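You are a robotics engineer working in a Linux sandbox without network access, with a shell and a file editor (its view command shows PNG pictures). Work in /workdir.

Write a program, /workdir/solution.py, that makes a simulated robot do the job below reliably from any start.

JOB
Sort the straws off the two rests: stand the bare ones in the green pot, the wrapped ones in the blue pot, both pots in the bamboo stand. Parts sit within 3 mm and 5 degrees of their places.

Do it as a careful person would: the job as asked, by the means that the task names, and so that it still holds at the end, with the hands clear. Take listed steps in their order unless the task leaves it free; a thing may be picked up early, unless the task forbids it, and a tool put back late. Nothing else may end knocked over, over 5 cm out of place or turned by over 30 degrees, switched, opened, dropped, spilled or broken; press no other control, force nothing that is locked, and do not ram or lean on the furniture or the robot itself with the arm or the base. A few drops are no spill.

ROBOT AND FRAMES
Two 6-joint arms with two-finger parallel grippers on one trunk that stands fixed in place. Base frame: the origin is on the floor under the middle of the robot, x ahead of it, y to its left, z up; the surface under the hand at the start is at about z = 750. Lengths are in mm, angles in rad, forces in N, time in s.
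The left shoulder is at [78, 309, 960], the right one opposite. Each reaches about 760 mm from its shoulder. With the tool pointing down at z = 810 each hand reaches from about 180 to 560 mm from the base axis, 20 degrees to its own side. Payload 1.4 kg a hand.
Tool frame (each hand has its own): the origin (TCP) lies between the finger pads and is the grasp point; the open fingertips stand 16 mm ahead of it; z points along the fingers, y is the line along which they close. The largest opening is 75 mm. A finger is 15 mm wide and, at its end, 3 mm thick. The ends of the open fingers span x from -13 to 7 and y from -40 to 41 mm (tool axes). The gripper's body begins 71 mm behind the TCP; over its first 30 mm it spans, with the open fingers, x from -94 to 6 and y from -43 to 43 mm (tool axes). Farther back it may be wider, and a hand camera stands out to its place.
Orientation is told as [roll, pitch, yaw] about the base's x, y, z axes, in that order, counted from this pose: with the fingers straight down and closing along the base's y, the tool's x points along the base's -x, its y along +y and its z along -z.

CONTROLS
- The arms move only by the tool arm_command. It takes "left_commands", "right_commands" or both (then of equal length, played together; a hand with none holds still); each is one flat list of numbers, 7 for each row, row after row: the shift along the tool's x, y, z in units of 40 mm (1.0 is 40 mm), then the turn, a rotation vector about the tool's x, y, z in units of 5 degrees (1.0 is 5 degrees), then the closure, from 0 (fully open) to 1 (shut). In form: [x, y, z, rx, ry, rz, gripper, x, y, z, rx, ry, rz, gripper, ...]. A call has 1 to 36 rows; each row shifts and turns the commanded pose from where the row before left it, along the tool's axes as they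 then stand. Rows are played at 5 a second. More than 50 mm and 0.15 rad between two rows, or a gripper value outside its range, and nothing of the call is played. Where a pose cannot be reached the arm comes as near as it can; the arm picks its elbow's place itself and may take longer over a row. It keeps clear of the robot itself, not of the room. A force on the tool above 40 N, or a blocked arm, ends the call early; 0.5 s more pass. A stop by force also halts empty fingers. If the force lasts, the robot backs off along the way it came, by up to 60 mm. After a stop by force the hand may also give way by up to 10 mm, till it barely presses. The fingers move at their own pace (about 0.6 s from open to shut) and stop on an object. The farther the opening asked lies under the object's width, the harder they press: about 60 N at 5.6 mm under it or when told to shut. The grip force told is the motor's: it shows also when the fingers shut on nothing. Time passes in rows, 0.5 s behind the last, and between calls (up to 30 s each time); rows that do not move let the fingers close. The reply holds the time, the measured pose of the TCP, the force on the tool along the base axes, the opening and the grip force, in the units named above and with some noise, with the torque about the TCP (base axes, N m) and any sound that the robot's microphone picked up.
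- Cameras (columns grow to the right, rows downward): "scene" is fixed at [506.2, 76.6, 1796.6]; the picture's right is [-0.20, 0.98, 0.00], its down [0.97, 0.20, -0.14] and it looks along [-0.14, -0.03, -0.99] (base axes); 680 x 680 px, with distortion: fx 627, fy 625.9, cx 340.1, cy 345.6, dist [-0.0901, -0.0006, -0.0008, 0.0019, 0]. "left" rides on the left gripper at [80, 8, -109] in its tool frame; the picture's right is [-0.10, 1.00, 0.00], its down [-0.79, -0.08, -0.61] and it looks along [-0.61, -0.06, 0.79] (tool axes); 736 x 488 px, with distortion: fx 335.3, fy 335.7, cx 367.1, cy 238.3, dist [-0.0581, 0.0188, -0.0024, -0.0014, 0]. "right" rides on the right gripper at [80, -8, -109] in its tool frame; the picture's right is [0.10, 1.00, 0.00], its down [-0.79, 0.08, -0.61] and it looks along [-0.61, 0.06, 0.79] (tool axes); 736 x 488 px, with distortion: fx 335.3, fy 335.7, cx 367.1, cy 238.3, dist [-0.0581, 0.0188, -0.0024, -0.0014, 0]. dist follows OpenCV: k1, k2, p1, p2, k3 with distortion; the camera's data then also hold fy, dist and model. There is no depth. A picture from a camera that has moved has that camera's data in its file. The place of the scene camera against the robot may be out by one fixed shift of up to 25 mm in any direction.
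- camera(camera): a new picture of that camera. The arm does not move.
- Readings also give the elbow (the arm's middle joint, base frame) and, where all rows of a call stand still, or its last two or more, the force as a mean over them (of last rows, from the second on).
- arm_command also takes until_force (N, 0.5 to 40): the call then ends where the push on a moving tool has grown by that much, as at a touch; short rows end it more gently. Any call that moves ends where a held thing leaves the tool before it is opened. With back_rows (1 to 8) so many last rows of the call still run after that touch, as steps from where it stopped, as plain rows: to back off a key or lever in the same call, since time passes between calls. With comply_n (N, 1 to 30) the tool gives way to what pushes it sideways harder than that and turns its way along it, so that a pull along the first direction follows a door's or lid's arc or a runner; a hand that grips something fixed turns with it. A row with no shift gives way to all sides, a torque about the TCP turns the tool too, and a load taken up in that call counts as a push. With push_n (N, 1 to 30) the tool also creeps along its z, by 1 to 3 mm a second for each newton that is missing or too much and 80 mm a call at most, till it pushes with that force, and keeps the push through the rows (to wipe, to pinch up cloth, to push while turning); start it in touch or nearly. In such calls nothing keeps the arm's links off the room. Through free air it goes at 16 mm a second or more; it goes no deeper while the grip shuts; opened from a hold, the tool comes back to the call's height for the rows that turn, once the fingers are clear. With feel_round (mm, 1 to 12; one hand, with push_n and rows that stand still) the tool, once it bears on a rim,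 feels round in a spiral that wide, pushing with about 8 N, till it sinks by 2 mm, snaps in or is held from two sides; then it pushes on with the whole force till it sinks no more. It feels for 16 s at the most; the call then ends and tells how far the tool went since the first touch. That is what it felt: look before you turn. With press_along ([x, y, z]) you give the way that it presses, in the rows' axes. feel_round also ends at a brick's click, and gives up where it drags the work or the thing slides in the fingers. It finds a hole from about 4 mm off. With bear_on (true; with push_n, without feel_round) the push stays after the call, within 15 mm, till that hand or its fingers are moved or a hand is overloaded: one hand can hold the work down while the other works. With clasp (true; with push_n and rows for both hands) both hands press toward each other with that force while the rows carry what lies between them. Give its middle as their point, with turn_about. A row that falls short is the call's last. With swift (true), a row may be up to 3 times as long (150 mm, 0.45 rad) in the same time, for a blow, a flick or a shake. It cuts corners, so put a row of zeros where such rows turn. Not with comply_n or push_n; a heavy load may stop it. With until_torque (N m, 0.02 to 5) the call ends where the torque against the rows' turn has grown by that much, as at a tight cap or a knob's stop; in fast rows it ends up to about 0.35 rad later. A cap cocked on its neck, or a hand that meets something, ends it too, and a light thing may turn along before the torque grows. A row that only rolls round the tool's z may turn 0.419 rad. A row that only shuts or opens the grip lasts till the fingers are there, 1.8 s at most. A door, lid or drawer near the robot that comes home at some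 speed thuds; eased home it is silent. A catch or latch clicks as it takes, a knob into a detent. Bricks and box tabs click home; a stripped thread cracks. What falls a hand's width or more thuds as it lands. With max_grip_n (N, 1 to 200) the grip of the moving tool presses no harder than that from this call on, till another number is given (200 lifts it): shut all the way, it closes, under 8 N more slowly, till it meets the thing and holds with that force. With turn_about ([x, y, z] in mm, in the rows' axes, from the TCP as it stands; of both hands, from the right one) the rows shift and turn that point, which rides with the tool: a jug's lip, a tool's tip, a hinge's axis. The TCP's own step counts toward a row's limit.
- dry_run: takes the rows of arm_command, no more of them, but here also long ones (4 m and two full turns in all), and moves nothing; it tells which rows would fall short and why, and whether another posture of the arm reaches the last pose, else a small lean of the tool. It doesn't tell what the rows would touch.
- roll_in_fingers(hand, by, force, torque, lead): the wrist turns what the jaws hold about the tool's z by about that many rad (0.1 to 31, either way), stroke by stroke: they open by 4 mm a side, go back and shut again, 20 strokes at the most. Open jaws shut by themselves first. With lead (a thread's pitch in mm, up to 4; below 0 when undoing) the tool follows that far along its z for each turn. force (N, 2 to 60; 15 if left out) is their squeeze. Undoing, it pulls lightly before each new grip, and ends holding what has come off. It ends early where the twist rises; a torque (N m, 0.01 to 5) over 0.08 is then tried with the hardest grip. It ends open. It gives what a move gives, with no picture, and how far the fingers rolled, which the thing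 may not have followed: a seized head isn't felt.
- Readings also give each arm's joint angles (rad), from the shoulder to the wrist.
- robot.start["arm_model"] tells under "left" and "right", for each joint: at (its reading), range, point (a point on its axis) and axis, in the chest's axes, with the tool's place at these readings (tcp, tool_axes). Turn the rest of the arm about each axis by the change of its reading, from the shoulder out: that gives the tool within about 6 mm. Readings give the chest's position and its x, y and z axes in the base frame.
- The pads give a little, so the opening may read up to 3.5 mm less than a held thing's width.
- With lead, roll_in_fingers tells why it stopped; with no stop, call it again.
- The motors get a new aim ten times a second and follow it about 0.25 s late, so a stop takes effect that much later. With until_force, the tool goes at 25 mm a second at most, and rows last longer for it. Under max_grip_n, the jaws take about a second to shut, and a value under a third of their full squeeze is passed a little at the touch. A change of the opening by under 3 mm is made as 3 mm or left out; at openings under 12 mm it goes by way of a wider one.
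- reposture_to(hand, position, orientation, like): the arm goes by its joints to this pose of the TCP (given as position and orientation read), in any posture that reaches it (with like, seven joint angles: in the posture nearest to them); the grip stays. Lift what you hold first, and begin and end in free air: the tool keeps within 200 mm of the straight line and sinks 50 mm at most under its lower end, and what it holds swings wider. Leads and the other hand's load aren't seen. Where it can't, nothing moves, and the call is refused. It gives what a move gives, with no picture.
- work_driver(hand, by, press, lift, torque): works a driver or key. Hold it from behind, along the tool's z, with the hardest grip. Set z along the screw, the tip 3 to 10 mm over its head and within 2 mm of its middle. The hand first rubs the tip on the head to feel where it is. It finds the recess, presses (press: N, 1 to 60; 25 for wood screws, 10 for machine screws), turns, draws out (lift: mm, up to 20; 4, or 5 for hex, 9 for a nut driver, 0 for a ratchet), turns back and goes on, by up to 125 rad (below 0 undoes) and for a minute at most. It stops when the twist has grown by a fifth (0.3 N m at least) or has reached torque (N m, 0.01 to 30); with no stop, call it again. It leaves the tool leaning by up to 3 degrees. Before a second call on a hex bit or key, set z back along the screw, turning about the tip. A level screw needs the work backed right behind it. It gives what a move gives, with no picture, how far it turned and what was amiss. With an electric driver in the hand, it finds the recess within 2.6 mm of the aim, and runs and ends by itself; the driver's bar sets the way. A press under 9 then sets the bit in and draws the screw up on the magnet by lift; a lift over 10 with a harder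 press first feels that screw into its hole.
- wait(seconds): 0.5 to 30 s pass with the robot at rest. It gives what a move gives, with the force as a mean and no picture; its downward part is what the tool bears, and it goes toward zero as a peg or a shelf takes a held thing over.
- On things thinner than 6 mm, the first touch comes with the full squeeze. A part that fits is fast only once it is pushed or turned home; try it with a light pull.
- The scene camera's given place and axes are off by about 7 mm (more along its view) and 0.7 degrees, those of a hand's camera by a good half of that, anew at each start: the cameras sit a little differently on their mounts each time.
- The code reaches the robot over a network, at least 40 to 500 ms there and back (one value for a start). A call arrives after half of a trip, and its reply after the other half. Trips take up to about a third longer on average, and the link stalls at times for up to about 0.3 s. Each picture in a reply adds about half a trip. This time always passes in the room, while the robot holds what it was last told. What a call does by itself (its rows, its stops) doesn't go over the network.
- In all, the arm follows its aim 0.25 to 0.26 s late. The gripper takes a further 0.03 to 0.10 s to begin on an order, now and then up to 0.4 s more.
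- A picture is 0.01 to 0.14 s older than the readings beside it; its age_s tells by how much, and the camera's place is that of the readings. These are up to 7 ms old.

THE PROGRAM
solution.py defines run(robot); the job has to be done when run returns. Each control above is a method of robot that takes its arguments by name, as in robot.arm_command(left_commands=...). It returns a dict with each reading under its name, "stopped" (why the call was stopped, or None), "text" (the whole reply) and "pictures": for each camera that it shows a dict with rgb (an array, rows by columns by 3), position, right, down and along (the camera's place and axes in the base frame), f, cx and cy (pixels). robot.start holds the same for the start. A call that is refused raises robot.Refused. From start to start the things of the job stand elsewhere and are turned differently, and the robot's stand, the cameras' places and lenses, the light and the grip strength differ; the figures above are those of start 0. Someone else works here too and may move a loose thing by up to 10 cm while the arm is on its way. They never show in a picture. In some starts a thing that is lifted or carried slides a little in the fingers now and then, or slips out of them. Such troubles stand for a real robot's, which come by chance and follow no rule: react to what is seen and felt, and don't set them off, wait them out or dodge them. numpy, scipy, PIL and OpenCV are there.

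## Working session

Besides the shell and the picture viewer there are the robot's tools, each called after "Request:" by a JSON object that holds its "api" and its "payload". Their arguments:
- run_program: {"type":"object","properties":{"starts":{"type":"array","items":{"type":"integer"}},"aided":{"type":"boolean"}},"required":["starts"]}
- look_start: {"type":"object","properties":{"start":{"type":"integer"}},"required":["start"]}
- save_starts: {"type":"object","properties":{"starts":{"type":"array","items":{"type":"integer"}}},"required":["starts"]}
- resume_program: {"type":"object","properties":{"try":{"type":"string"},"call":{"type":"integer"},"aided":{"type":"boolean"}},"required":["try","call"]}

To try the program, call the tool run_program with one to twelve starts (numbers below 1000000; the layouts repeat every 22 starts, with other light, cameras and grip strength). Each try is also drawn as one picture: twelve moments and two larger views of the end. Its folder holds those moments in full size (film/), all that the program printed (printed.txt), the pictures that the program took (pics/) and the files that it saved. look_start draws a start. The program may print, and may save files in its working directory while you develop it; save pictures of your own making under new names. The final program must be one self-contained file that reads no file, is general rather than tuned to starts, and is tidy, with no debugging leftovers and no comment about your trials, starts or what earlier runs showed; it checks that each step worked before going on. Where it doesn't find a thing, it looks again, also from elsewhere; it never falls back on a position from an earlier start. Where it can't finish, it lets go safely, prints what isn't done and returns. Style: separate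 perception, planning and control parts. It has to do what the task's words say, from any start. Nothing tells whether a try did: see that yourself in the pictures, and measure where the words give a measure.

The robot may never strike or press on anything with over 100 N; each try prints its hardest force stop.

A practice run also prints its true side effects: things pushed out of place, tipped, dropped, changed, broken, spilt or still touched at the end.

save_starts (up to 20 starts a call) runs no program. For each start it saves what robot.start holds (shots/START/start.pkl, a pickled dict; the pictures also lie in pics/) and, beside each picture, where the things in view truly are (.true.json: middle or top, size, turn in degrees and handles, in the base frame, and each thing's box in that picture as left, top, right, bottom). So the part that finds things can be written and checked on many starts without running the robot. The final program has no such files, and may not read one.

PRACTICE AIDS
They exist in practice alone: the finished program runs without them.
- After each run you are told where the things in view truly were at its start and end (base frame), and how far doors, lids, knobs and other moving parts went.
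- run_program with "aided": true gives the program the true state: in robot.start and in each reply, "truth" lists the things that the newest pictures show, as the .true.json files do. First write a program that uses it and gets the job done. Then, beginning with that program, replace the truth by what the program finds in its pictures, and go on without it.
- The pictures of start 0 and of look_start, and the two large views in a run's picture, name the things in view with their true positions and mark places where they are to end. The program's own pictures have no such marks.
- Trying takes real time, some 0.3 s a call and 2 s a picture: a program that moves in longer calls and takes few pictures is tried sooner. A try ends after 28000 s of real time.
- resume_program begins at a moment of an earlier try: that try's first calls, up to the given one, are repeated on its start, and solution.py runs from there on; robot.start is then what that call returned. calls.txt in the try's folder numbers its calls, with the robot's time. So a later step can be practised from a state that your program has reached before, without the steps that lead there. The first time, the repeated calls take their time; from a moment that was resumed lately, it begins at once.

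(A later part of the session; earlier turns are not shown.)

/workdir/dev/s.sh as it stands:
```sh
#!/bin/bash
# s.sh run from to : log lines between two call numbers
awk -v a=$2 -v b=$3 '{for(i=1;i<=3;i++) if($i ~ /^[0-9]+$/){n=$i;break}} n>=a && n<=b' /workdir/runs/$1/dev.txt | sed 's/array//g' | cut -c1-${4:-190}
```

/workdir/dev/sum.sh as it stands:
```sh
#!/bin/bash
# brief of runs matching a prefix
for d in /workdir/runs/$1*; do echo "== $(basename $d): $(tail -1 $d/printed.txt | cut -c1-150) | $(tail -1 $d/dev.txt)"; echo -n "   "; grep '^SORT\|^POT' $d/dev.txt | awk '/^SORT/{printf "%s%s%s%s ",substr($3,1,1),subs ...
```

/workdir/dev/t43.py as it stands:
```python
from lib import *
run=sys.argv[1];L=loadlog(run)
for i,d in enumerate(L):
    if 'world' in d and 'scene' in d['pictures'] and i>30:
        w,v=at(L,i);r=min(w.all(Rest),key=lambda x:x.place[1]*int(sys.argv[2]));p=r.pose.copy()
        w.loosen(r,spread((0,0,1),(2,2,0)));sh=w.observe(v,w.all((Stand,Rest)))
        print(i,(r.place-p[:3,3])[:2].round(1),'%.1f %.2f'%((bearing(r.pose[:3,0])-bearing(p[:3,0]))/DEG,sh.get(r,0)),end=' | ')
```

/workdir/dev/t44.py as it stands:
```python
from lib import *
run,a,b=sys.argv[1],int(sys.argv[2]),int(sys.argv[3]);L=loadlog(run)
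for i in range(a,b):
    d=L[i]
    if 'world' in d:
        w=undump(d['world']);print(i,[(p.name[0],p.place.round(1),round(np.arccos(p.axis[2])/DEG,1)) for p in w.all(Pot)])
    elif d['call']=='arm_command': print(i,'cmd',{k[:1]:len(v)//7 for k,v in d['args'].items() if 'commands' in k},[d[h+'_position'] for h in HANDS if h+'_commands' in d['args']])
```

```bash
cd /workdir/dev; ./sum.sh 022 8 | cut -c1-330; timeout 400 python audit.py 022 8 | sed 's/[0-9]*[lr]:-\?[0-9]* fing-[a-z]* pot;\?//g' | cut -c1-400
```

```text
== 022_start164: Done. | cpu 149 calls 494
   Pbl lb56 lb56 lb56 lb56R lb56 rb62R rb62 rb62R rb62 rb62R rb62 lw56 lw62R lw62 rw56R rw56 rw56R rw56 rw56R rw56 Pgr Pbl 
 placed [-2.7 1.5 0.1]; placed [ 0.3 -1.2 0.2]; placed [-0.3 -0. 0.2];
== 022_start172: Done. | cpu 114 calls 443
   Pbr Pgr rb38 rb38 rb38 lb38 lb38 lb38 lb44 lw50 lw56 rw44 rw44 rw44 Pgr Pbl 
 placed [-0.7 -0.2 0.1]; placed [ 0.4 -0.4 0.1]; placed [-0.8 0.9 0.3]; placed [-1.3 -0. 0.3];
== 022_start183: Done. | cpu 118 calls 408
   lb38 lb38 lb38 rb38 rb38 rb38 lb44R lb44 lw38 rw44 rw44 rw44 lw44R lw44 Pgr Pbl 
 placed [0.1 0.3 0.5]; placed [ 0.1 -0.9 0.3];
== 022_start184: Done. | cpu 97 calls 372
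   rb38 rb38 rb38 lb50 lb50 lb50 lb50 lw56 lw56 rw50 rw50 rw56 Pgr Pbl 
 placed [0.8 0.4 0.3]; placed [-1.2 0.1 0.1];
== 022_start186: Done. | cpu 148 calls 514
   Pbl lb56 lb56 lb56 lb56R lb56 rb62R rb62 rb62R rb62 rb62R rb62 lw56 lw62R lw62 rw56R rw56 rw56R rw56 rw56R rw56 Pgr Pbl 
 placed [-1. 0.6 0.3]; placed [ 1.7 -0.7 0.1]; placed [0.4 0.4 0.2];
== 022_start187: Done. | cpu 208 calls 547
   Pgr lb50 lb44 lb44 lb44 lb56 rb86R rb74 rb86R rb74 rb86R rb74 lw62 lw44R rw68R rw62 rw68R rw62 Pgr rw68R rw62 Pgr Pbl 
 placed [-0.7 0.7 0.3];TROUBLE 70 the green pot is not where it was; placed [-0. -1.2 0.2]; placed [ 0.2 -0. 0.3]; placed [-0.5 0.4 0.3];
== 022_start189: Done. | cpu 134 calls 472
   Pgr lb56 lb56 lb56 lb56 rb56R rb56 rb56R rb56 rb56R rb56 rw56 rw56 lw62 lw62 rw62R rw62 Pgr Pbl 
 placed [-1.7 0.9 0.2]; placed [ 0.2 -0.2 0.2]; placed [0.3 0.7 0.2];
== 022_start190: Done. | cpu 86 calls 349
   rb38 rb38 rb38 lb38 lb38 lb38 lb44 lw44 lw44 rw38 rw38 rw44 Pgr Pbl 
 placed [-0. 0.1 0.3]; placed [ 0.8 -0. 0.2];
== 022_start193: Done. | cpu 125 calls 425
   rb38 rb38 rb44 lb56 lb56 lb56 lb50R lb50 rw50 rw44 rw44R rw44 lw56R lw56R lw56 Pgr Pbl 
 placed [-0.4 0.6 0.4]; placed [-1.3 -0.4 0.2];
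== 022_start194: Done. | cpu 124 calls 420
   Pbr Pgr rb38 rb38 rb38 lb44 lb44 lb44 lb50 lw50 lw56 rw44 rw44 rw44 Pbr Pgr 
TROUBLE 37 the blue pot is not where it was; placed [-0.1 1.3 1.2]; placed [1. 0.1 0.3]; placed [ 0.3 -0.6 0.4];
== 022_start196: Done. | cpu 104 calls 396
   Pgr lb38 lb44 lb50 lb56 rb38 rb38 rb44 rw50 rw50 rw62 lw50 lw62 Pgr Pbl 
 placed [0.4 0.2 0.3]; placed [0.6 0.8 0.2]; placed [-1.4 0.6 0.2];
== 022_start204: Done. | cpu 119 calls 465
   Pbr Pgr lb44 lb50 lb50 lb56 rb38 rb44 rb44R rb44 rw44 rw62 lw50 lw56 rw44R rw44 Pgr Pbl 
 placed [-1. 0.9 0.7]; placed [-0.5 1.6 0.3]; placed [ 0. -0.2 0.3]; placed [-0.6 -0.6 0.2];
022_start164 
022_start172  
022_start183  
022_start184  
022_start186 
022_start187 
022_start189 
022_start190 
022_start193 
022_start194 55r:-0 stalk-green pot; 
022_start196 
022_start204   
```

```bash
cd /workdir/dev; ./s.sh 022_start194 30 70; python t44.py 022_start194 33 60 | sed 's/array//g; s/np.float64//g' | cut -c1-120; python t43.py 022_start193 -1 | cut -c1-200 | head -40
```

```text
POT 33 blue pot right [584.6 -36.  750. ]
  36 right blue_pot=0.10 green_pot=0.00 
TROUBLE 37 the blue pot is not where it was
RECOVER 37
STOCK 37
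  found blue pot [ 559.8 -182.2  750. ]
  cand True 0.0 [ 578. -228.]
  cand False 1.9 [ 496. -160.]
POT 40 green pot right [705.  12. 750.]
  43 right green_pot=1.00 
  45 right green_pot=1.00 
  47 right green_pot=0.98 
  shut 53 64.8 2.6
  58 left *green_pot=0.92 stand=0.99 
  65 left *green_pot=0.90 stand=0.98 
  68 left *green_pot=0.98 stand=0.98 
33 cmd {'r': 29} [[250.7, -560.1, 1020.6]]
34 cmd {'l': 27} [[443.0, 185.8, 958.4]]
35 cmd {'r': 21} [[488.8, -130.6, 931.3]]
36 [('b', ([571.4, -99.8, 750. ]), (0.0)), ('g', ([ 690.8, -161.4,  750. ]), (0.0))]
37 [('b', ([571.5, -99.8, 750. ]), (0.0)), ('g', ([ 691. , -161.3,  750. ]), (0.0))]
38 cmd {'l': 27} [[250.7, 559.6, 1019.6]]
39 cmd {'r': 21} [[249.9, -561.0, 1019.9]]
40 [('b', ([571.7, -99.5, 750. ]), (0.0)), ('g', ([ 691.1, -161.1,  750. ]), (0.0))]
41 cmd {'l': 25} [[532.1, 210.3, 959.0]]
42 cmd {'r': 30} [[657.9, -244.9, 928.5]]
43 [('g', ([ 691.1, -161. ,  750. ]), (0.0)), ('b', ([ 559.8, -182.2,  750. ]), (0.0))]
44 cmd {'r': 6} [[664.8, -223.4, 881.8]]
45 [('g', ([ 691.1, -161. ,  750. ]), (0.0)), ('b', ([ 559.9, -182.2,  750. ]), (0.0))]
46 cmd {'r': 5} [[665.8, -224.3, 841.9]]
47 [('g', ([ 691.1, -161. ,  750. ]), (0.0)), ('b', ([ 559.9, -182.2,  750. ]), (0.0))]
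48 cmd {'r': 6} [[675.7, -197.1, 840.3]]
49 cmd {'r': 3} [[677.3, -196.8, 842.3]]
50 cmd {'r': 3} [[676.4, -196.9, 841.6]]
51 cmd {'r': 6} [[684.7, -169.2, 843.2]]
52 cmd {'r': 3} [[687.6, -170.3, 842.6]]
53 cmd {'r': 5} [[687.6, -169.3, 842.1]]
54 cmd {'r': 4} [[687.3, -169.8, 854.2]]
55 cmd {'r': 36} [[696.5, 10.9, 888.2]]
56 cmd {'r': 4} [[696.5, 11.5, 860.6]]
57 [('b', ([ 559.9, -182.4,  750. ]), (0.0)), ('g', ([703.8,  12.3, 764.5]), (0.5))]
58 [('b', ([ 559.9, -182.4,  750. ]), (0.0)), ('g', ([703.8,  12.3, 764.5]), (0.5))]
59 cmd {'r': 3} [[693.6, 10.6, 856.5]]
36 [-0.1  0. ] 0.1 1.00 | 39 [-0.1 -0. ] 0.0 1.00 | 41 [-0.1 -0. ] 0.0 1.00 | 51 [-0.  0.] 0.0 1.00 | 59 [-0. -0.] 0.0 1.00 | 62 [-0. -0.] 0.0 1.00 | 64 [-0. -0.] 0.0 1.00 | 74 [-0.  0.] 0.0 1.00 | 92
```

Request:
{"api": "run_program", "payload": {"starts": [205,206,207,208,209,210,211,212,213,214,215,216]}}

```text
start 205: the program ran to its end; ended at 855 s after 420 calls; force stops 0; side effects: none; picture: runs/023_start205/film.png
truly, at the start (base frame, mm): green paper pot middle [541.0, -33.0, 824.0], turned 179.0 degrees; bare straw middle [423.0, 230.0, 771.0], turned -92.0 degrees; bare straw middle [419.0, 323.0, 771.0], turned -92.0 degrees; bare straw middle [461.0, -229.0, 771.0], turned -87.0 degrees; bare straw middle [466.0, -322.0, 771.0], turned -87.0 degrees; bare straw middle [411.0, 168.0, 771.0], turned -92.0 degrees; bare straw middle [472.0, -259.0, 771.0], turned -87.0 degrees; bare straw middle [410.0, 261.0, 771.0], turned -92.0 degrees; blue paper pot middle [553.0, 81.0, 824.0], turned 164.0 degrees; sleeved straw middle [424.0, 292.0, 772.0], turned -92.0 degrees; sleeved straw middle [482.0, -352.0, 772.0], turned -87.0 degrees; sleeved straw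 middle [415.0, 199.0, 772.0], turned -92.0 degrees; sleeved straw middle [474.0, -197.0, 772.0], turned -87.0 degrees; sleeved straw middle [474.0, -290.0, 772.0], turned -87.0 degrees; straw rest middle [470.0, -275.0, 761.0], turned -87.0 degrees; bamboo stand middle [395.0, -30.0, 765.0], turned -90.0 degrees
truly, at the end (base frame, mm): green paper pot middle [395.0, -92.0, 832.0], turned 174.0 degrees; bare straw middle [407.0, -107.0, 858.0], turned -143.0 degrees; bare straw middle [412.0, -101.0, 857.0], turned -152.0 degrees; bare straw middle [411.0, -79.0, 859.0], turned -86.0 degrees; bare straw middle [406.0, -74.0, 858.0], turned -68.0 degrees; bare straw middle [411.0, -86.0, 857.0], turned -134.0 degrees; bare straw middle [396.0, -72.0, 857.0], turned -71.0 degrees; bare straw middle [400.0, -113.0, 859.0], turned -136.0 degrees; blue paper pot middle [396.0, 33.0, 832.0], turned 118.0 degrees; sleeved straw middle [402.0, 8.0, 869.0], turned -160.0 degrees; sleeved straw middle [403.0, 18.0, 868.0], turned -123.0 degrees; sleeved straw middle [412.0, 27.0, 866.0], turned -172.0 degrees; sleeved straw middle [416.0, 33.0, 866.0], turned -130.0 degrees; sleeved straw middle [411.0, 17.0, 868.0], turned -143.0 degrees; straw rest middle [418.0, 243.0, 761.0], turned -92.0 degrees; straw rest middle [470.0, -275.0, 761.0], turned -87.0 degrees
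Done.

start 206: the program ran to its end; ended at 736 s after 364 calls; force stops 0; side effects: none; picture: runs/023_start206/film.png
truly, at the start (base frame, mm): green paper pot middle [665.0, -51.0, 824.0], turned 24.0 degrees; bare straw middle [494.0, 283.0, 771.0], turned -85.0 degrees; bare straw middle [480.0, 375.0, 771.0], turned -85.0 degrees; bare straw middle [480.0, -223.0, 771.0], turned -97.0 degrees; bare straw middle [469.0, -315.0, 771.0], turned -97.0 degrees; bare straw middle [489.0, 220.0, 771.0], turned -85.0 degrees; bare straw middle [486.0, -255.0, 771.0], turned -97.0 degrees; bare straw middle [478.0, 312.0, 771.0], turned -85.0 degrees; blue paper pot middle [625.0, 118.0, 824.0], turned -59.0 degrees; sleeved straw middle [488.0, 344.0, 772.0], turned -85.0 degrees; sleeved straw middle [480.0, -348.0, 772.0], turned -97.0 degrees; sleeved straw middle [489.0, 251.0, 772.0], turned -85.0 degrees; sleeved straw middle [499.0, -194.0, 772.0], turned -97.0 degrees; sleeved straw middle [483.0, -286.0, 772.0], turned -97.0 degrees; straw rest middle [487.0, 297.0, 761.0], turned -85.0 degrees; straw rest middle [482.0, -270.0, 761.0], turned -97.0 degrees
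truly, at the end (base frame, mm): green paper pot middle [446.0, -43.0, 832.0], turned 59.0 degrees; bare straw middle [453.0, -25.0, 858.0], turned -87.0 degrees; bare straw middle [429.0, -41.0, 857.0], turned -78.0 degrees; bare straw middle [459.0, -28.0, 857.0], turned -45.0 degrees; bare straw middle [466.0, -28.0, 860.0], turned -28.0 degrees; bare straw middle [460.0, -49.0, 856.0], turned -98.0 degrees; bare straw middle [438.0, -22.0, 858.0], turned -38.0 degrees; bare straw middle [458.0, -60.0, 858.0], turned -84.0 degrees; blue paper pot middle [445.0, 83.0, 832.0], turned -79.0 degrees; sleeved straw middle [418.0, 85.0, 871.0], turned -130.0 degrees; sleeved straw middle [424.0, 79.0, 868.0], turned -84.0 degrees; sleeved straw middle [428.0, 71.0, 866.0], turned -122.0 degrees; sleeved straw middle [432.0, 78.0, 867.0], turned -84.0 degrees; sleeved straw middle [428.0, 85.0, 868.0], turned -64.0 degrees; straw rest middle [482.0, -270.0, 761.0], turned -97.0 degrees
Done.

start 207: the program ran to its end; ended at 697 s after 363 calls; force stops 0; side effects: none; picture: runs/023_start207/film.png
truly, at the start (base frame, mm): green paper pot middle [623.0, -72.0, 824.0], turned 38.0 degrees; bare straw middle [471.0, 280.0, 771.0], turned -89.0 degrees; bare straw middle [462.0, 373.0, 771.0], turned -89.0 degrees; bare straw middle [488.0, -294.0, 771.0], turned -119.0 degrees; bare straw middle [443.0, -375.0, 771.0], turned -119.0 degrees; bare straw middle [462.0, 218.0, 771.0], turned -89.0 degrees; bare straw middle [482.0, -326.0, 771.0], turned -119.0 degrees; bare straw middle [456.0, 311.0, 771.0], turned -89.0 degrees; blue paper pot middle [683.0, 71.0, 824.0], turned 164.0 degrees; sleeved straw middle [468.0, 342.0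, 772.0], turned -89.0 degrees; sleeved straw middle [441.0, -410.0, 772.0], turned -119.0 degrees; sleeved straw middle [464.0, 249.0, 772.0], turned -89.0 degrees; sleeved straw middle [516.0, -274.0, 772.0], turned -119.0 degrees; sleeved straw middle [467.0, -353.0, 772.0], turned -119.0 degrees; straw rest middle [464.0, 296.0, 761.0], turned -89.0 degrees; straw rest middle [472.0, -338.0, 761.0], turned -119.0 degrees
truly, at the end (base frame, mm): green paper pot middle [445.0, -92.0, 832.0], turned 37.0 degrees; bare straw middle [465.0, -92.0, 859.0], turned -105.0 degrees; bare straw middle [454.0, -109.0, 858.0], turned -123.0 degrees; bare straw middle [464.0, -100.0, 858.0], turned -56.0 degrees; bare straw middle [465.0, -83.0, 860.0], turned -71.0 degrees; bare straw middle [456.0, -102.0, 859.0], turned -123.0 degrees; bare straw middle [451.0, -74.0, 857.0], turned -75.0 degrees; bare straw middle [458.0, -86.0, 859.0], turned -129.0 degrees; blue paper pot middle [447.0, 32.0, 832.0], turned 134.0 degrees; sleeved straw middle [464.0, 24.0, 865.0], turned -160.0 degrees; sleeved straw middle [450.0, 9.0, 868.0], turned -106.0 degrees; sleeved straw middle [462.0, 13.0, 869.0], turned -141.0 degrees; sleeved straw middle [443.0, 57.0, 870.0], turned -108.0 degrees; sleeved straw middle [438.0, 49.0, 866.0], turned -75.0 degrees; straw rest middle [472.0, -338.0, 761.0], turned -119.0 degrees; straw rest middle [464.0, 296.0, 761.0], turned -88.0 degrees
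Done.

start 208: the program ran to its end; ended at 1049 s after 536 calls; force stops 0; side effects: none; picture: runs/023_start208/film.png
truly, at the start (base frame, mm): green paper pot middle [630.0, -97.0, 824.0], turned -33.0 degrees; bare straw middle [541.0, 179.0, 771.0], turned -90.0 degrees; bare straw middle [535.0, 272.0, 771.0], turned -90.0 degrees; bare straw middle [557.0, -276.0, 771.0], turned -94.0 degrees; bare straw middle [551.0, -369.0, 771.0], turned -94.0 degrees; bare straw middle [531.0, 117.0, 771.0], turned -90.0 degrees; bare straw middle [565.0, -308.0, 771.0], turned -94.0 degrees; bare straw middle [527.0, 210.0, 771.0], turned -90.0 degrees; blue paper pot middle [726.0, 36.0, 824.0], turned -158.0 degrees; sleeved straw middle [541.0, 241.0, 772.0], turned -90.0 degrees; sleeved straw middle [564.0, -401.0, 772.0], turned -94.0 degrees; sleeved straw middle [534.0, 148.0, 772.0], turned -90.0 degrees; sleeved straw middle [574.0, -246.0, 772.0], turned -94.0 degrees; sleeved straw middle [564.0, -339.0, 772.0], turned -94.0 degrees; straw rest middle [535.0, 195.0, 761.0], turned -90.0 degrees
truly, at the end (base frame, mm): green paper pot middle [495.0, -143.0, 832.0], turned -69.0 degrees; bare straw middle [508.0, -125.0, 859.0], turned -167.0 degrees; bare straw middle [517.0, -153.0, 860.0], turned -166.0 degrees; bare straw middle [506.0, -139.0, 858.0], turned -90.0 degrees; bare straw middle [508.0, -149.0, 856.0], turned -111.0 degrees; bare straw middle [504.0, -119.0, 860.0], turned -135.0 degrees; bare straw middle [513.0, -142.0, 858.0], turned -110.0 degrees; bare straw middle [515.0, -128.0, 861.0], turned -162.0 degrees; blue paper pot middle [493.0, -17.0, 832.0], turned -173.0 degrees; sleeved straw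 middle [466.0, -25.0, 871.0], turned -116.0 degrees; sleeved straw middle [489.0, 5.0, 868.0], turned -90.0 degrees; sleeved straw middle [515.0, -30.0, 870.0], turned -114.0 degrees; sleeved straw middle [481.0, -3.0, 866.0], turned -75.0 degrees; sleeved straw middle [507.0, 3.0, 868.0], turned -83.0 degrees
Done.

start 209: the program ran to its end; ended at 1029 s after 487 calls; force stops 0; side effects: none; picture: runs/023_start209/film.png
truly, at the start (base frame, mm): green paper pot middle [721.0, -92.0, 824.0], turned -155.0 degrees; bare straw middle [522.0, 238.0, 771.0], turned -91.0 degrees; bare straw middle [517.0, 331.0, 771.0], turned -91.0 degrees; bare straw middle [559.0, -223.0, 771.0], turned -88.0 degrees; bare straw middle [562.0, -316.0, 771.0], turned -88.0 degrees; bare straw middle [510.0, 176.0, 771.0], turned -91.0 degrees; bare straw middle [570.0, -254.0, 771.0], turned -88.0 degrees; bare straw middle [508.0, 269.0, 771.0], turned -91.0 degrees; blue paper pot middle [625.0, 57.0, 824.0], turned 56.0 degrees; sleeved straw middle [522.0, 300.0, 772.0], turned -91.0 degrees; sleeved straw middle [578.0, -346.0, 772.0], turned -88.0 degrees; sleeved straw middle [514.0, 207.0, 772.0], turned -91.0 degrees; sleeved straw middle [572.0, -192.0, 772.0], turned -88.0 degrees; sleeved straw middle [571.0, -285.0, 772.0], turned -88.0 degrees; straw rest middle [516.0, 254.0, 761.0], turned -91.0 degrees
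truly, at the end (base frame, mm): green paper pot middle [496.0, -92.0, 832.0], turned 176.0 degrees; bare straw middle [496.0, -113.0, 859.0], turned -133.0 degrees; bare straw middle [488.0, -109.0, 857.0], turned -126.0 degrees; bare straw middle [513.0, -96.0, 857.0], turned -76.0 degrees; bare straw middle [495.0, -105.0, 860.0], turned -62.0 degrees; bare straw middle [476.0, -78.0, 859.0], turned -134.0 degrees; bare straw middle [502.0, -107.0, 859.0], turned -37.0 degrees; bare straw middle [503.0, -115.0, 860.0], turned -136.0 degrees; blue paper pot middle [495.0, 32.0, 832.0], turned 56.0 degrees; sleeved straw middle [515.0, 16.0, 870.0], turned -114.0 degrees; sleeved straw middle [512.0, 38.0, 867.0], turned -20.0 degrees; sleeved straw middle [519.0, 28.0, 868.0], turned -118.0 degrees; sleeved straw middle [505.0, 41.0, 867.0], turned -51.0 degrees; sleeved straw middle [509.0, 47.0, 866.0], turned -53.0 degrees
Done.

start 210: the program ran to its end; ended at 770 s after 389 calls; force stops 0; side effects: none; picture: runs/023_start210/film.png
truly, at the start (base frame, mm): green paper pot middle [587.0, -139.0, 824.0], turned 94.0 degrees; bare straw middle [411.0, 187.0, 771.0], turned -88.0 degrees; bare straw middle [402.0, 280.0, 771.0], turned -88.0 degrees; bare straw middle [457.0, -310.0, 771.0], turned -93.0 degrees; bare straw middle [451.0, -403.0, 771.0], turned -93.0 degrees; bare straw middle [402.0, 125.0, 771.0], turned -88.0 degrees; bare straw middle [465.0, -342.0, 771.0], turned -93.0 degrees; bare straw middle [396.0, 217.0, 771.0], turned -88.0 degrees; blue paper pot middle [491.0, -22.0, 824.0], turned -98.0 degrees; sleeved straw middle [408.0, 249.0, 772.0], turned -88.0 degrees; sleeved straw middle [465.0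, -435.0, 772.0], turned -93.0 degrees; sleeved straw middle [404.0, 156.0, 772.0], turned -88.0 degrees; sleeved straw middle [473.0, -280.0, 772.0], turned -93.0 degrees; sleeved straw middle [463.0, -373.0, 772.0], turned -93.0 degrees; bamboo stand middle [345.0, -80.0, 765.0], turned -90.0 degrees; straw rest middle [461.0, -357.0, 761.0], turned -93.0 degrees
truly, at the end (base frame, mm): green paper pot middle [346.0, -142.0, 832.0], turned 137.0 degrees; bare straw middle [329.0, -139.0, 857.0], turned -45.0 degrees; bare straw middle [354.0, -167.0, 860.0], turned -56.0 degrees; bare straw middle [363.0, -136.0, 858.0], turned -33.0 degrees; bare straw middle [324.0, -156.0, 861.0], turned -52.0 degrees; bare straw middle [369.0, -142.0, 860.0], turned -28.0 degrees; bare straw middle [317.0, -150.0, 862.0], turned -53.0 degrees; blue paper pot middle [345.0, -18.0, 832.0], turned -111.0 degrees; sleeved straw middle [350.0, -39.0, 866.0], turned -139.0 degrees; sleeved straw middle [367.0, -20.0, 868.0], turned -67.0 degrees; sleeved straw middle [355.0, -33.0, 866.0], turned -140.0 degrees; sleeved straw middle [365.0, -28.0, 867.0], turned -72.0 degrees; sleeved straw middle [368.0, -8.0, 869.0], turned -69.0 degrees; straw rest middle [461.0, -357.0, 761.0], turned -93.0 degrees
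Done.

start 211: the program ran to its end; ended at 920 s after 432 calls; force stops 0; side effects: none; picture: runs/023_start211/film.png
truly, at the start (base frame, mm): green paper pot middle [704.0, -136.0, 824.0], turned -8.0 degrees; bare straw middle [529.0, 234.0, 771.0], turned -90.0 degrees; bare straw middle [523.0, 327.0, 771.0], turned -90.0 degrees; bare straw middle [543.0, -290.0, 771.0], turned -100.0 degrees; bare straw middle [528.0, -382.0, 771.0], turned -100.0 degrees; bare straw middle [518.0, 172.0, 771.0], turned -90.0 degrees; bare straw middle [548.0, -322.0, 771.0], turned -100.0 degrees; bare straw middle [515.0, 265.0, 771.0], turned -90.0 degrees; blue paper pot middle [692.0, 9.0, 824.0], turned 85.0 degrees; sleeved straw middle [528.0, 296.0, 772.0], turned -90.0 degrees; sleeved straw middle [537.0, -415.0, 772.0], turned -100.0 degrees; sleeved straw middle [521.0, 203.0, 772.0], turned -90.0 degrees; sleeved straw middle [563.0, -262.0, 772.0], turned -100.0 degrees; sleeved straw middle [543.0, -353.0, 772.0], turned -100.0 degrees; straw rest middle [523.0, 250.0, 761.0], turned -90.0 degrees; straw rest middle [543.0, -337.0, 761.0], turned -100.0 degrees
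truly, at the end (base frame, mm): green paper pot middle [496.0, -92.0, 832.0], turned -17.0 degrees; bare straw middle [491.0, -112.0, 858.0], turned -133.0 degrees; bare straw middle [495.0, -70.0, 859.0], turned -136.0 degrees; bare straw middle [517.0, -91.0, 858.0], turned -88.0 degrees; bare straw middle [522.0, -82.0, 862.0], turned -93.0 degrees; bare straw middle [482.0, -99.0, 857.0], turned -135.0 degrees; bare straw middle [518.0, -102.0, 860.0], turned -82.0 degrees; bare straw middle [474.0, -88.0, 860.0], turned -141.0 degrees; blue paper pot middle [493.0, 32.0, 832.0], turned 101.0 degrees; sleeved straw middle [482.0, 15.0, 866.0], turned -101.0 degrees; sleeved straw middle [467.0, 27.0, 870.0], turned -49.0 degrees; sleeved straw middle [477.0, 27.0, 867.0], turned -108.0 degrees; sleeved straw middle [515.0, 31.0, 867.0], turned -52.0 degrees; sleeved straw middle [512.0, 14.0, 869.0], turned -70.0 degrees
Done.

start 212: the program ran to its end; ended at 682 s after 362 calls; force stops 0; side effects: none; picture: runs/023_start212/film.png
truly, at the start (base frame, mm): green paper pot middle [643.0, -100.0, 824.0], turned -30.0 degrees; bare straw middle [478.0, 282.0, 771.0], turned -85.0 degrees; bare straw middle [463.0, 374.0, 771.0], turned -85.0 degrees; bare straw middle [470.0, -249.0, 771.0], turned -102.0 degrees; bare straw middle [450.0, -340.0, 771.0], turned -102.0 degrees; bare straw middle [473.0, 219.0, 771.0], turned -85.0 degrees; bare straw middle [473.0, -281.0, 771.0], turned -102.0 degrees; bare straw middle [461.0, 311.0, 771.0], turned -85.0 degrees; blue paper pot middle [621.0, 52.0, 824.0], turned 13.0 degrees; sleeved straw middle [471.0, 343.0, 772.0], turned -85.0 degrees; sleeved straw middle [458.0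, -373.0, 772.0], turned -102.0 degrees; sleeved straw middle [473.0, 250.0, 772.0], turned -85.0 degrees; sleeved straw middle [491.0, -221.0, 772.0], turned -102.0 degrees; sleeved straw middle [467.0, -311.0, 772.0], turned -102.0 degrees; straw rest middle [470.0, 297.0, 761.0], turned -85.0 degrees; straw rest middle [467.0, -296.0, 761.0], turned -102.0 degrees
truly, at the end (base frame, mm): green paper pot middle [445.0, -43.0, 832.0], turned 1.0 degrees; bare straw middle [449.0, -29.0, 859.0], turned -90.0 degrees; bare straw middle [439.0, -28.0, 857.0], turned -75.0 degrees; bare straw middle [462.0, -25.0, 860.0], turned -42.0 degrees; bare straw middle [448.0, -36.0, 862.0], turned -96.0 degrees; bare straw middle [447.0, -21.0, 859.0], turned -93.0 degrees; bare straw middle [432.0, -28.0, 857.0], turned -86.0 degrees; blue paper pot middle [444.0, 83.0, 832.0], turned 17.0 degrees; sleeved straw middle [468.0, 70.0, 870.0], turned -108.0 degrees; sleeved straw middle [460.0, 97.0, 866.0], turned -42.0 degrees; sleeved straw middle [462.0, 65.0, 870.0], turned -102.0 degrees; sleeved straw middle [462.0, 89.0, 866.0], turned -22.0 degrees; sleeved straw middle [464.0, 82.0, 866.0], turned -54.0 degrees; straw rest middle [467.0, -296.0, 761.0], turned -102.0 degrees; straw rest middle [470.0, 297.0, 761.0], turned -84.0 degrees
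Done.

start 213: the program ran to its end; ended at 705 s after 367 calls; force stops 0; side effects: none; picture: runs/023_start213/film.png
truly, at the start (base frame, mm): green paper pot middle [647.0, -70.0, 824.0], turned -51.0 degrees; bare straw middle [489.0, 233.0, 771.0], turned -90.0 degrees; bare straw middle [484.0, 326.0, 771.0], turned -90.0 degrees; bare straw middle [446.0, -270.0, 771.0], turned -93.0 degrees; bare straw middle [441.0, -363.0, 771.0], turned -93.0 degrees; bare straw middle [478.0, 171.0, 771.0], turned -90.0 degrees; bare straw middle [454.0, -302.0, 771.0], turned -93.0 degrees; bare straw middle [475.0, 264.0, 771.0], turned -90.0 degrees; blue paper pot middle [670.0, 71.0, 824.0], turned 2.0 degrees; sleeved straw middle [489.0, 295.0, 772.0], turned -90.0 degrees; sleeved straw middle [454.0, -395.0, 772.0], turned -93.0 degrees; sleeved straw middle [481.0, 202.0, 772.0], turned -90.0 degrees; sleeved straw middle [462.0, -240.0, 772.0], turned -93.0 degrees; sleeved straw middle [453.0, -333.0, 772.0], turned -93.0 degrees; straw rest middle [451.0, -317.0, 761.0], turned -93.0 degrees; bamboo stand middle [445.0, -30.0, 765.0], turned -90.0 degrees
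truly, at the end (base frame, mm): green paper pot middle [445.0, -93.0, 832.0], turned -93.0 degrees; bare straw middle [443.0, -111.0, 858.0], turned -158.0 degrees; bare straw middle [430.0, -108.0, 858.0], turned -162.0 degrees; bare straw middle [465.0, -98.0, 859.0], turned -89.0 degrees; bare straw middle [459.0, -105.0, 857.0], turned -87.0 degrees; bare straw middle [449.0, -106.0, 856.0], turned -160.0 degrees; bare straw middle [467.0, -90.0, 860.0], turned -109.0 degrees; bare straw middle [437.0, -108.0, 857.0], turned -163.0 degrees; blue paper pot middle [446.0, 32.0, 832.0], turned -12.0 degrees; sleeved straw middle [464.0, 17.0, 869.0], turned -122.0 degrees; sleeved straw middle [461.0, 27.0, 867.0], turned -86.0 degrees; sleeved straw middle [468.0, 23.0, 868.0], turned -128.0 degrees; sleeved straw middle [458.0, 34.0, 867.0], turned -73.0 degrees; sleeved straw middle [466.0, 35.0, 866.0], turned -79.0 degrees; straw rest middle [451.0, -317.0, 761.0], turned -93.0 degrees
Done.

start 214: the program ran to its end; ended at 752 s after 411 calls; force stops 0; side effects: none; picture: runs/023_start214/film.png
truly, at the start (base frame, mm): green paper pot middle [609.0, -40.0, 824.0], turned -1.0 degrees; bare straw middle [470.0, 243.0, 771.0], turned -91.0 degrees; bare straw middle [466.0, 336.0, 771.0], turned -91.0 degrees; bare straw middle [451.0, -177.0, 771.0], turned -92.0 degrees; bare straw middle [447.0, -270.0, 771.0], turned -92.0 degrees; bare straw middle [459.0, 181.0, 772.0], turned -91.0 degrees; bare straw middle [460.0, -208.0, 771.0], turned -92.0 degrees; bare straw middle [457.0, 274.0, 771.0], turned -91.0 degrees; blue paper pot middle [588.0, 72.0, 824.0], turned -66.0 degrees; sleeved straw middle [471.0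, 305.0, 772.0], turned -91.0 degrees; sleeved straw middle [461.0, -301.0, 772.0], turned -92.0 degrees; sleeved straw middle [462.0, 212.0, 772.0], turned -91.0 degrees; sleeved straw middle [467.0, -146.0, 772.0], turned -92.0 degrees; sleeved straw middle [459.0, -239.0, 772.0], turned -92.0 degrees; straw rest middle [464.0, 258.0, 761.0], turned -91.0 degrees; straw rest middle [456.0, -224.0, 761.0], turned -92.0 degrees
truly, at the end (base frame, mm): green paper pot middle [444.0, -43.0, 832.0], turned -1.0 degrees; bare straw middle [461.0, -44.0, 857.0], turned -99.0 degrees; bare straw middle [461.0, -52.0, 858.0], turned -94.0 degrees; bare straw middle [465.0, -32.0, 860.0], turned -60.0 degrees; bare straw middle [462.0, -25.0, 861.0], turned -59.0 degrees; bare straw middle [455.0, -47.0, 858.0], turned -104.0 degrees; bare straw middle [467.0, -39.0, 860.0], turned -48.0 degrees; bare straw middle [453.0, -58.0, 857.0], turned -102.0 degrees; blue paper pot middle [444.0, 81.0, 832.0], turned -80.0 degrees; sleeved straw middle [467.0, 66.0, 871.0], turned -130.0 degrees; sleeved straw middle [467.0, 90.0, 869.0], turned -74.0 degrees; sleeved straw middle [450.0, 60.0, 867.0], turned -120.0 degrees; sleeved straw middle [464.0, 74.0, 867.0], turned -74.0 degrees; sleeved straw middle [460.0, 84.0, 867.0], turned -78.0 degrees; straw rest middle [464.0, 258.0, 761.0], turned -91.0 degrees
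Done.

start 215: the program ran to its end; ended at 850 s after 429 calls; force stops 0; side effects: none; picture: runs/023_start215/film.png
truly, at the start (base frame, mm): green paper pot middle [606.0, -198.0, 824.0], turned 68.0 degrees; bare straw middle [529.0, 94.0, 771.0], turned -89.0 degrees; bare straw middle [521.0, 187.0, 771.0], turned -89.0 degrees; bare straw middle [453.0, -392.0, 771.0], turned -69.0 degrees; bare straw middle [486.0, -479.0, 771.0], turned -69.0 degrees; bare straw middle [520.0, 32.0, 772.0], turned -89.0 degrees; bare straw middle [473.0, -418.0, 771.0], turned -69.0 degrees; bare straw middle [514.0, 125.0, 771.0], turned -89.0 degrees; blue paper pot middle [642.0, -85.0, 824.0], turned 3.0 degrees; sleeved straw middle [527.0, 156.0, 772.0], turned -89.0 degrees; sleeved straw middle [511.0, -503.0, 772.0], turned -69.0 degrees; sleeved straw middle [522.0, 63.0, 772.0], turned -89.0 degrees; sleeved straw middle [455.0, -358.0, 772.0], turned -69.0 degrees; sleeved straw middle [485.0, -447.0, 772.0], turned -69.0 degrees; straw rest middle [523.0, 110.0, 761.0], turned -89.0 degrees; straw rest middle [476.0, -433.0, 761.0], turned -69.0 degrees
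truly, at the end (base frame, mm): green paper pot middle [445.0, -192.0, 832.0], turned 10.0 degrees; bare straw middle [461.0, -190.0, 859.0], turned 178.0 degrees; bare straw middle [461.0, -203.0, 858.0], turned 146.0 degrees; bare straw middle [456.0, -214.0, 861.0], turned -125.0 degrees; bare straw middle [454.0, -205.0, 856.0], turned -146.0 degrees; bare straw middle [455.0, -198.0, 858.0], turned 176.0 degrees; bare straw middle [465.0, -196.0, 859.0], turned -138.0 degrees; bare straw middle [470.0, -188.0, 860.0], turned 163.0 degrees; blue paper pot middle [443.0, -68.0, 832.0], turned -16.0 degrees; sleeved straw middle [444.0, -92.0, 869.0], turned -145.0 degrees; sleeved straw middle [465.0, -66.0, 867.0], turned -106.0 degrees; sleeved straw middle [460.0, -72.0, 866.0], turned -136.0 degrees; sleeved straw middle [455.0, -86.0, 867.0], turned -121.0 degrees; sleeved straw middle [462.0, -59.0, 867.0], turned -102.0 degrees; straw rest middle [476.0, -433.0, 761.0], turned -69.0 degrees
Done.

start 216: the program ran to its end; ended at 813 s after 443 calls; force stops 0; side effects: none; picture: runs/023_start216/film.png
truly, at the start (base frame, mm): green paper pot middle [695.0, -161.0, 824.0], turned -153.0 degrees; bare straw middle [489.0, 180.0, 771.0], turned -91.0 degrees; bare straw middle [484.0, 273.0, 771.0], turned -91.0 degrees; bare straw middle [467.0, -321.0, 771.0], turned -95.0 degrees; bare straw middle [459.0, -414.0, 771.0], turned -95.0 degrees; bare straw middle [477.0, 118.0, 771.0], turned -91.0 degrees; bare straw middle [474.0, -353.0, 771.0], turned -95.0 degrees; bare straw middle [475.0, 211.0, 771.0], turned -91.0 degrees; blue paper pot middle [575.0, -99.0, 824.0], turned 8.0 degrees; sleeved straw middle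 [489.0, 242.0, 772.0], turned -91.0 degrees; sleeved straw middle [471.0, -446.0, 772.0], turned -95.0 degrees; sleeved straw middle [481.0, 149.0, 772.0], turned -91.0 degrees; sleeved straw middle [484.0, -292.0, 772.0], turned -95.0 degrees; sleeved straw middle [472.0, -384.0, 772.0], turned -95.0 degrees; straw rest middle [483.0, 195.0, 761.0], turned -91.0 degrees; straw rest middle [470.0, -368.0, 761.0], turned -95.0 degrees
truly, at the end (base frame, mm): green paper pot middle [444.0, -142.0, 832.0], turned -118.0 degrees; bare straw middle [447.0, -160.0, 857.0], turned -128.0 degrees; bare straw middle [461.0, -152.0, 857.0], turned -108.0 degrees; bare straw middle [467.0, -135.0, 860.0], turned -56.0 degrees; bare straw middle [460.0, -131.0, 858.0], turned -65.0 degrees; bare straw middle [453.0, -128.0, 860.0], turned -116.0 degrees; bare straw middle [453.0, -121.0, 859.0], turned -58.0 degrees; bare straw middle [460.0, -145.0, 857.0], turned -122.0 degrees; blue paper pot middle [445.0, -17.0, 832.0], turned 7.0 degrees; sleeved straw middle [453.0, -42.0, 870.0], turned -131.0 degrees; sleeved straw middle [456.0, -1.0, 866.0], turned -68.0 degrees; sleeved straw middle [464.0, -32.0, 869.0], turned -133.0 degrees; sleeved straw middle [457.0, -8.0, 867.0], turned -64.0 degrees; sleeved straw middle [465.0, -7.0, 868.0], turned -68.0 degrees; straw rest middle [470.0, -368.0, 761.0], turned -95.0 degrees
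Done.
```

```bash
cd /workdir/dev; cat sum.sh; ./sum.sh 023 2>&1 | head -150
```

```text
#!/bin/bash
# brief of runs matching a prefix
for d in /workdir/runs/$1*; do echo "== $(basename $d): $(tail -1 $d/printed.txt | cut -c1-150) | $(tail -1 $d/dev.txt)"; echo -n "   "; grep '^SORT\|^POT' $d/dev.txt | awk '/^SORT/{printf "%s%s%s%s ",substr($3,1,1),substr($4,1,1),$7,($8=="relay"?"R":"")} /^POT/{printf "P%s%s ",substr($3,1,1),substr($5,1,1)}'; echo; grep 'TROUBLE\|#\|stray\|placed\|Error' $d/dev.txt | cut -c1-130 | head -${2:-14} | tr '\n' ';' | sed 's/  */ /g'; echo; done
== 023_start205: Done. | cpu 120 calls 420
   lb38 lb38 lb38 rb38 rb38 rb38 lb44R lb44 lw38 rw44 rw44 rw44 lw44R lw44 Pgr Pbl 
 placed [-0.1 -0. 0.4]; placed [1.2 1. 0.4];
== 023_start206: Done. | cpu 89 calls 364
   rb38 rb38 rb38 lb50 lb50 lb50 lb50 lw56 lw56 rw50 rw50 rw56 Pgr Pbl 
 placed [1.7 0.1 0.5]; placed [0.9 0.8 0.2];
== 023_start207: Done. | cpu 93 calls 363
   rb38 rb38 rb38 lb38 lb38 lb38 lb38 lw44 lw50 rw44 rw44 rw56 Pgr Pbl 
 placed [-0.5 0.1 0.2]; placed [ 2. -0.6 0.3];
== 023_start208: Done. | cpu 204 calls 536
   Pgr Pbl lb56 lb56 lb56 lb50 rb80R rb74 rb80R rb74 rb80R rb74 lw68 lw62R lw62 rw62R rw62 rw62R rw62 rw62R rw62 Pgr Pbl 
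 placed [ 0.1 -0.2 0.1]; placed [ 0.2 -0.1 0.1]; placed [-0. -0.2 0.2]; placed [-1. 0.6 0.2];
== 023_start209: Done. | cpu 146 calls 487
   Pgr lb50 lb50 lb50 lb56 rb62R rb62 rb62R rb62 rb62R rb62 lw62 lw44R rw68R rw62 rw62R rw62 rw68R rw62 Pgr Pbl 
 placed [-1.4 -0.3 0.3]; placed [1. 0.6 0.4]; placed [ 0.6 -0.6 0.3];
== 023_start210: Done. | cpu 95 calls 389
   lb38 lb38 lb38 lb38 rb38 rb38 rb38 rw44 rw44 rw56 lw38 lw38 Pgr Pbl 
 placed [0.9 0.1 0.2]; placed [ 0.3 -1.2 0.3];
== 023_start211: Done. | cpu 136 calls 432
   Pgr lb56 lb56 lb56 lb56 rb56R rb56 rb56R rb56 rb56R rb56 rw56 rw68 rw62 lw62 lw62 rw62R Pgr Pbl 
 placed [1.5 0.1 0.3]; placed [1.5 1.1 0.4]; placed [-1.2 0.1 0.4];
== 023_start212: Done. | cpu 91 calls 362
   rb38 rb38 rb38 lb38 lb38 lb38 lb44 lw44 lw44 rw38 rw38 rw44 Pgr Pbl 
 placed [ 0.5 -0.5 0.3]; placed [-0.4 1. 0.2];
== 023_start213: Done. | cpu 94 calls 367
   rb38 rb38 rb38 lb38 lb38 lb38 lb38 lw44 lw44 rw44 rw44 rw44 Pgr Pbl 
 placed [-0.2 -0.1 0.3]; placed [ 1.2 -0.2 0.2];
== 023_start214: Done. | cpu 107 calls 411
   rb38 rb38 rb38 lb38 lb38 lb38 lb38 lw44 lw44 rw38 rw38 rw44R rw44 Pgr Pbl 
 placed [-0.5 -0.4 0.3]; placed [-0.5 -0.7 0.2];
== 023_start215: Done. | cpu 119 calls 429
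   rb38 rb38 rb44 lb56 lb56 lb56 lb50R lb50 lw68 rw44 rw44 rw44R rw44 lw56R lw56 Pgr Pbl 
 placed [0.3 0.8 0.3]; placed [-1.4 -0.3 0.3];
== 023_start216: Done. | cpu 127 calls 443
   Pbr Pgr rb38 rb38 rb38 lb38 lb38 lb38 lb44 lw44 lw56 rw44 rw44 rw44 Pgr Pbl 
 placed [0. 1.1 0.2]; placed [-1.1 0.3 0. ]; placed [-0.8 0.6 0.1]; placed [0.1 0.7 0.2];
```

```bash
cd /workdir/runs; ls | tail -30; ls 023_start210 023_start210/film | head -60
```

```text
019_start181
019_start182
020_start143
020_start160
020_start164
021_start164
022_start164
022_start172
022_start183
022_start184
022_start186
022_start187
022_start189
022_start190
022_start193
022_start194
022_start196
022_start204
023_start205
023_start206
023_start207
023_start208
023_start209
023_start210
023_start211
023_start212
023_start213
023_start214
023_start215
023_start216
023_start210:
calls.txt
dev.txt
film
film.png
log.pkl
pics
printed.txt
solution.py

023_start210/film:
00_0s.png
01_86s.png
02_178s.png
03_238s.png
04_369s.png
05_452s.png
06_531s.png
07_623s.png
08_687s.png
09_727s.png
10_750s.png
11_770s.png
```

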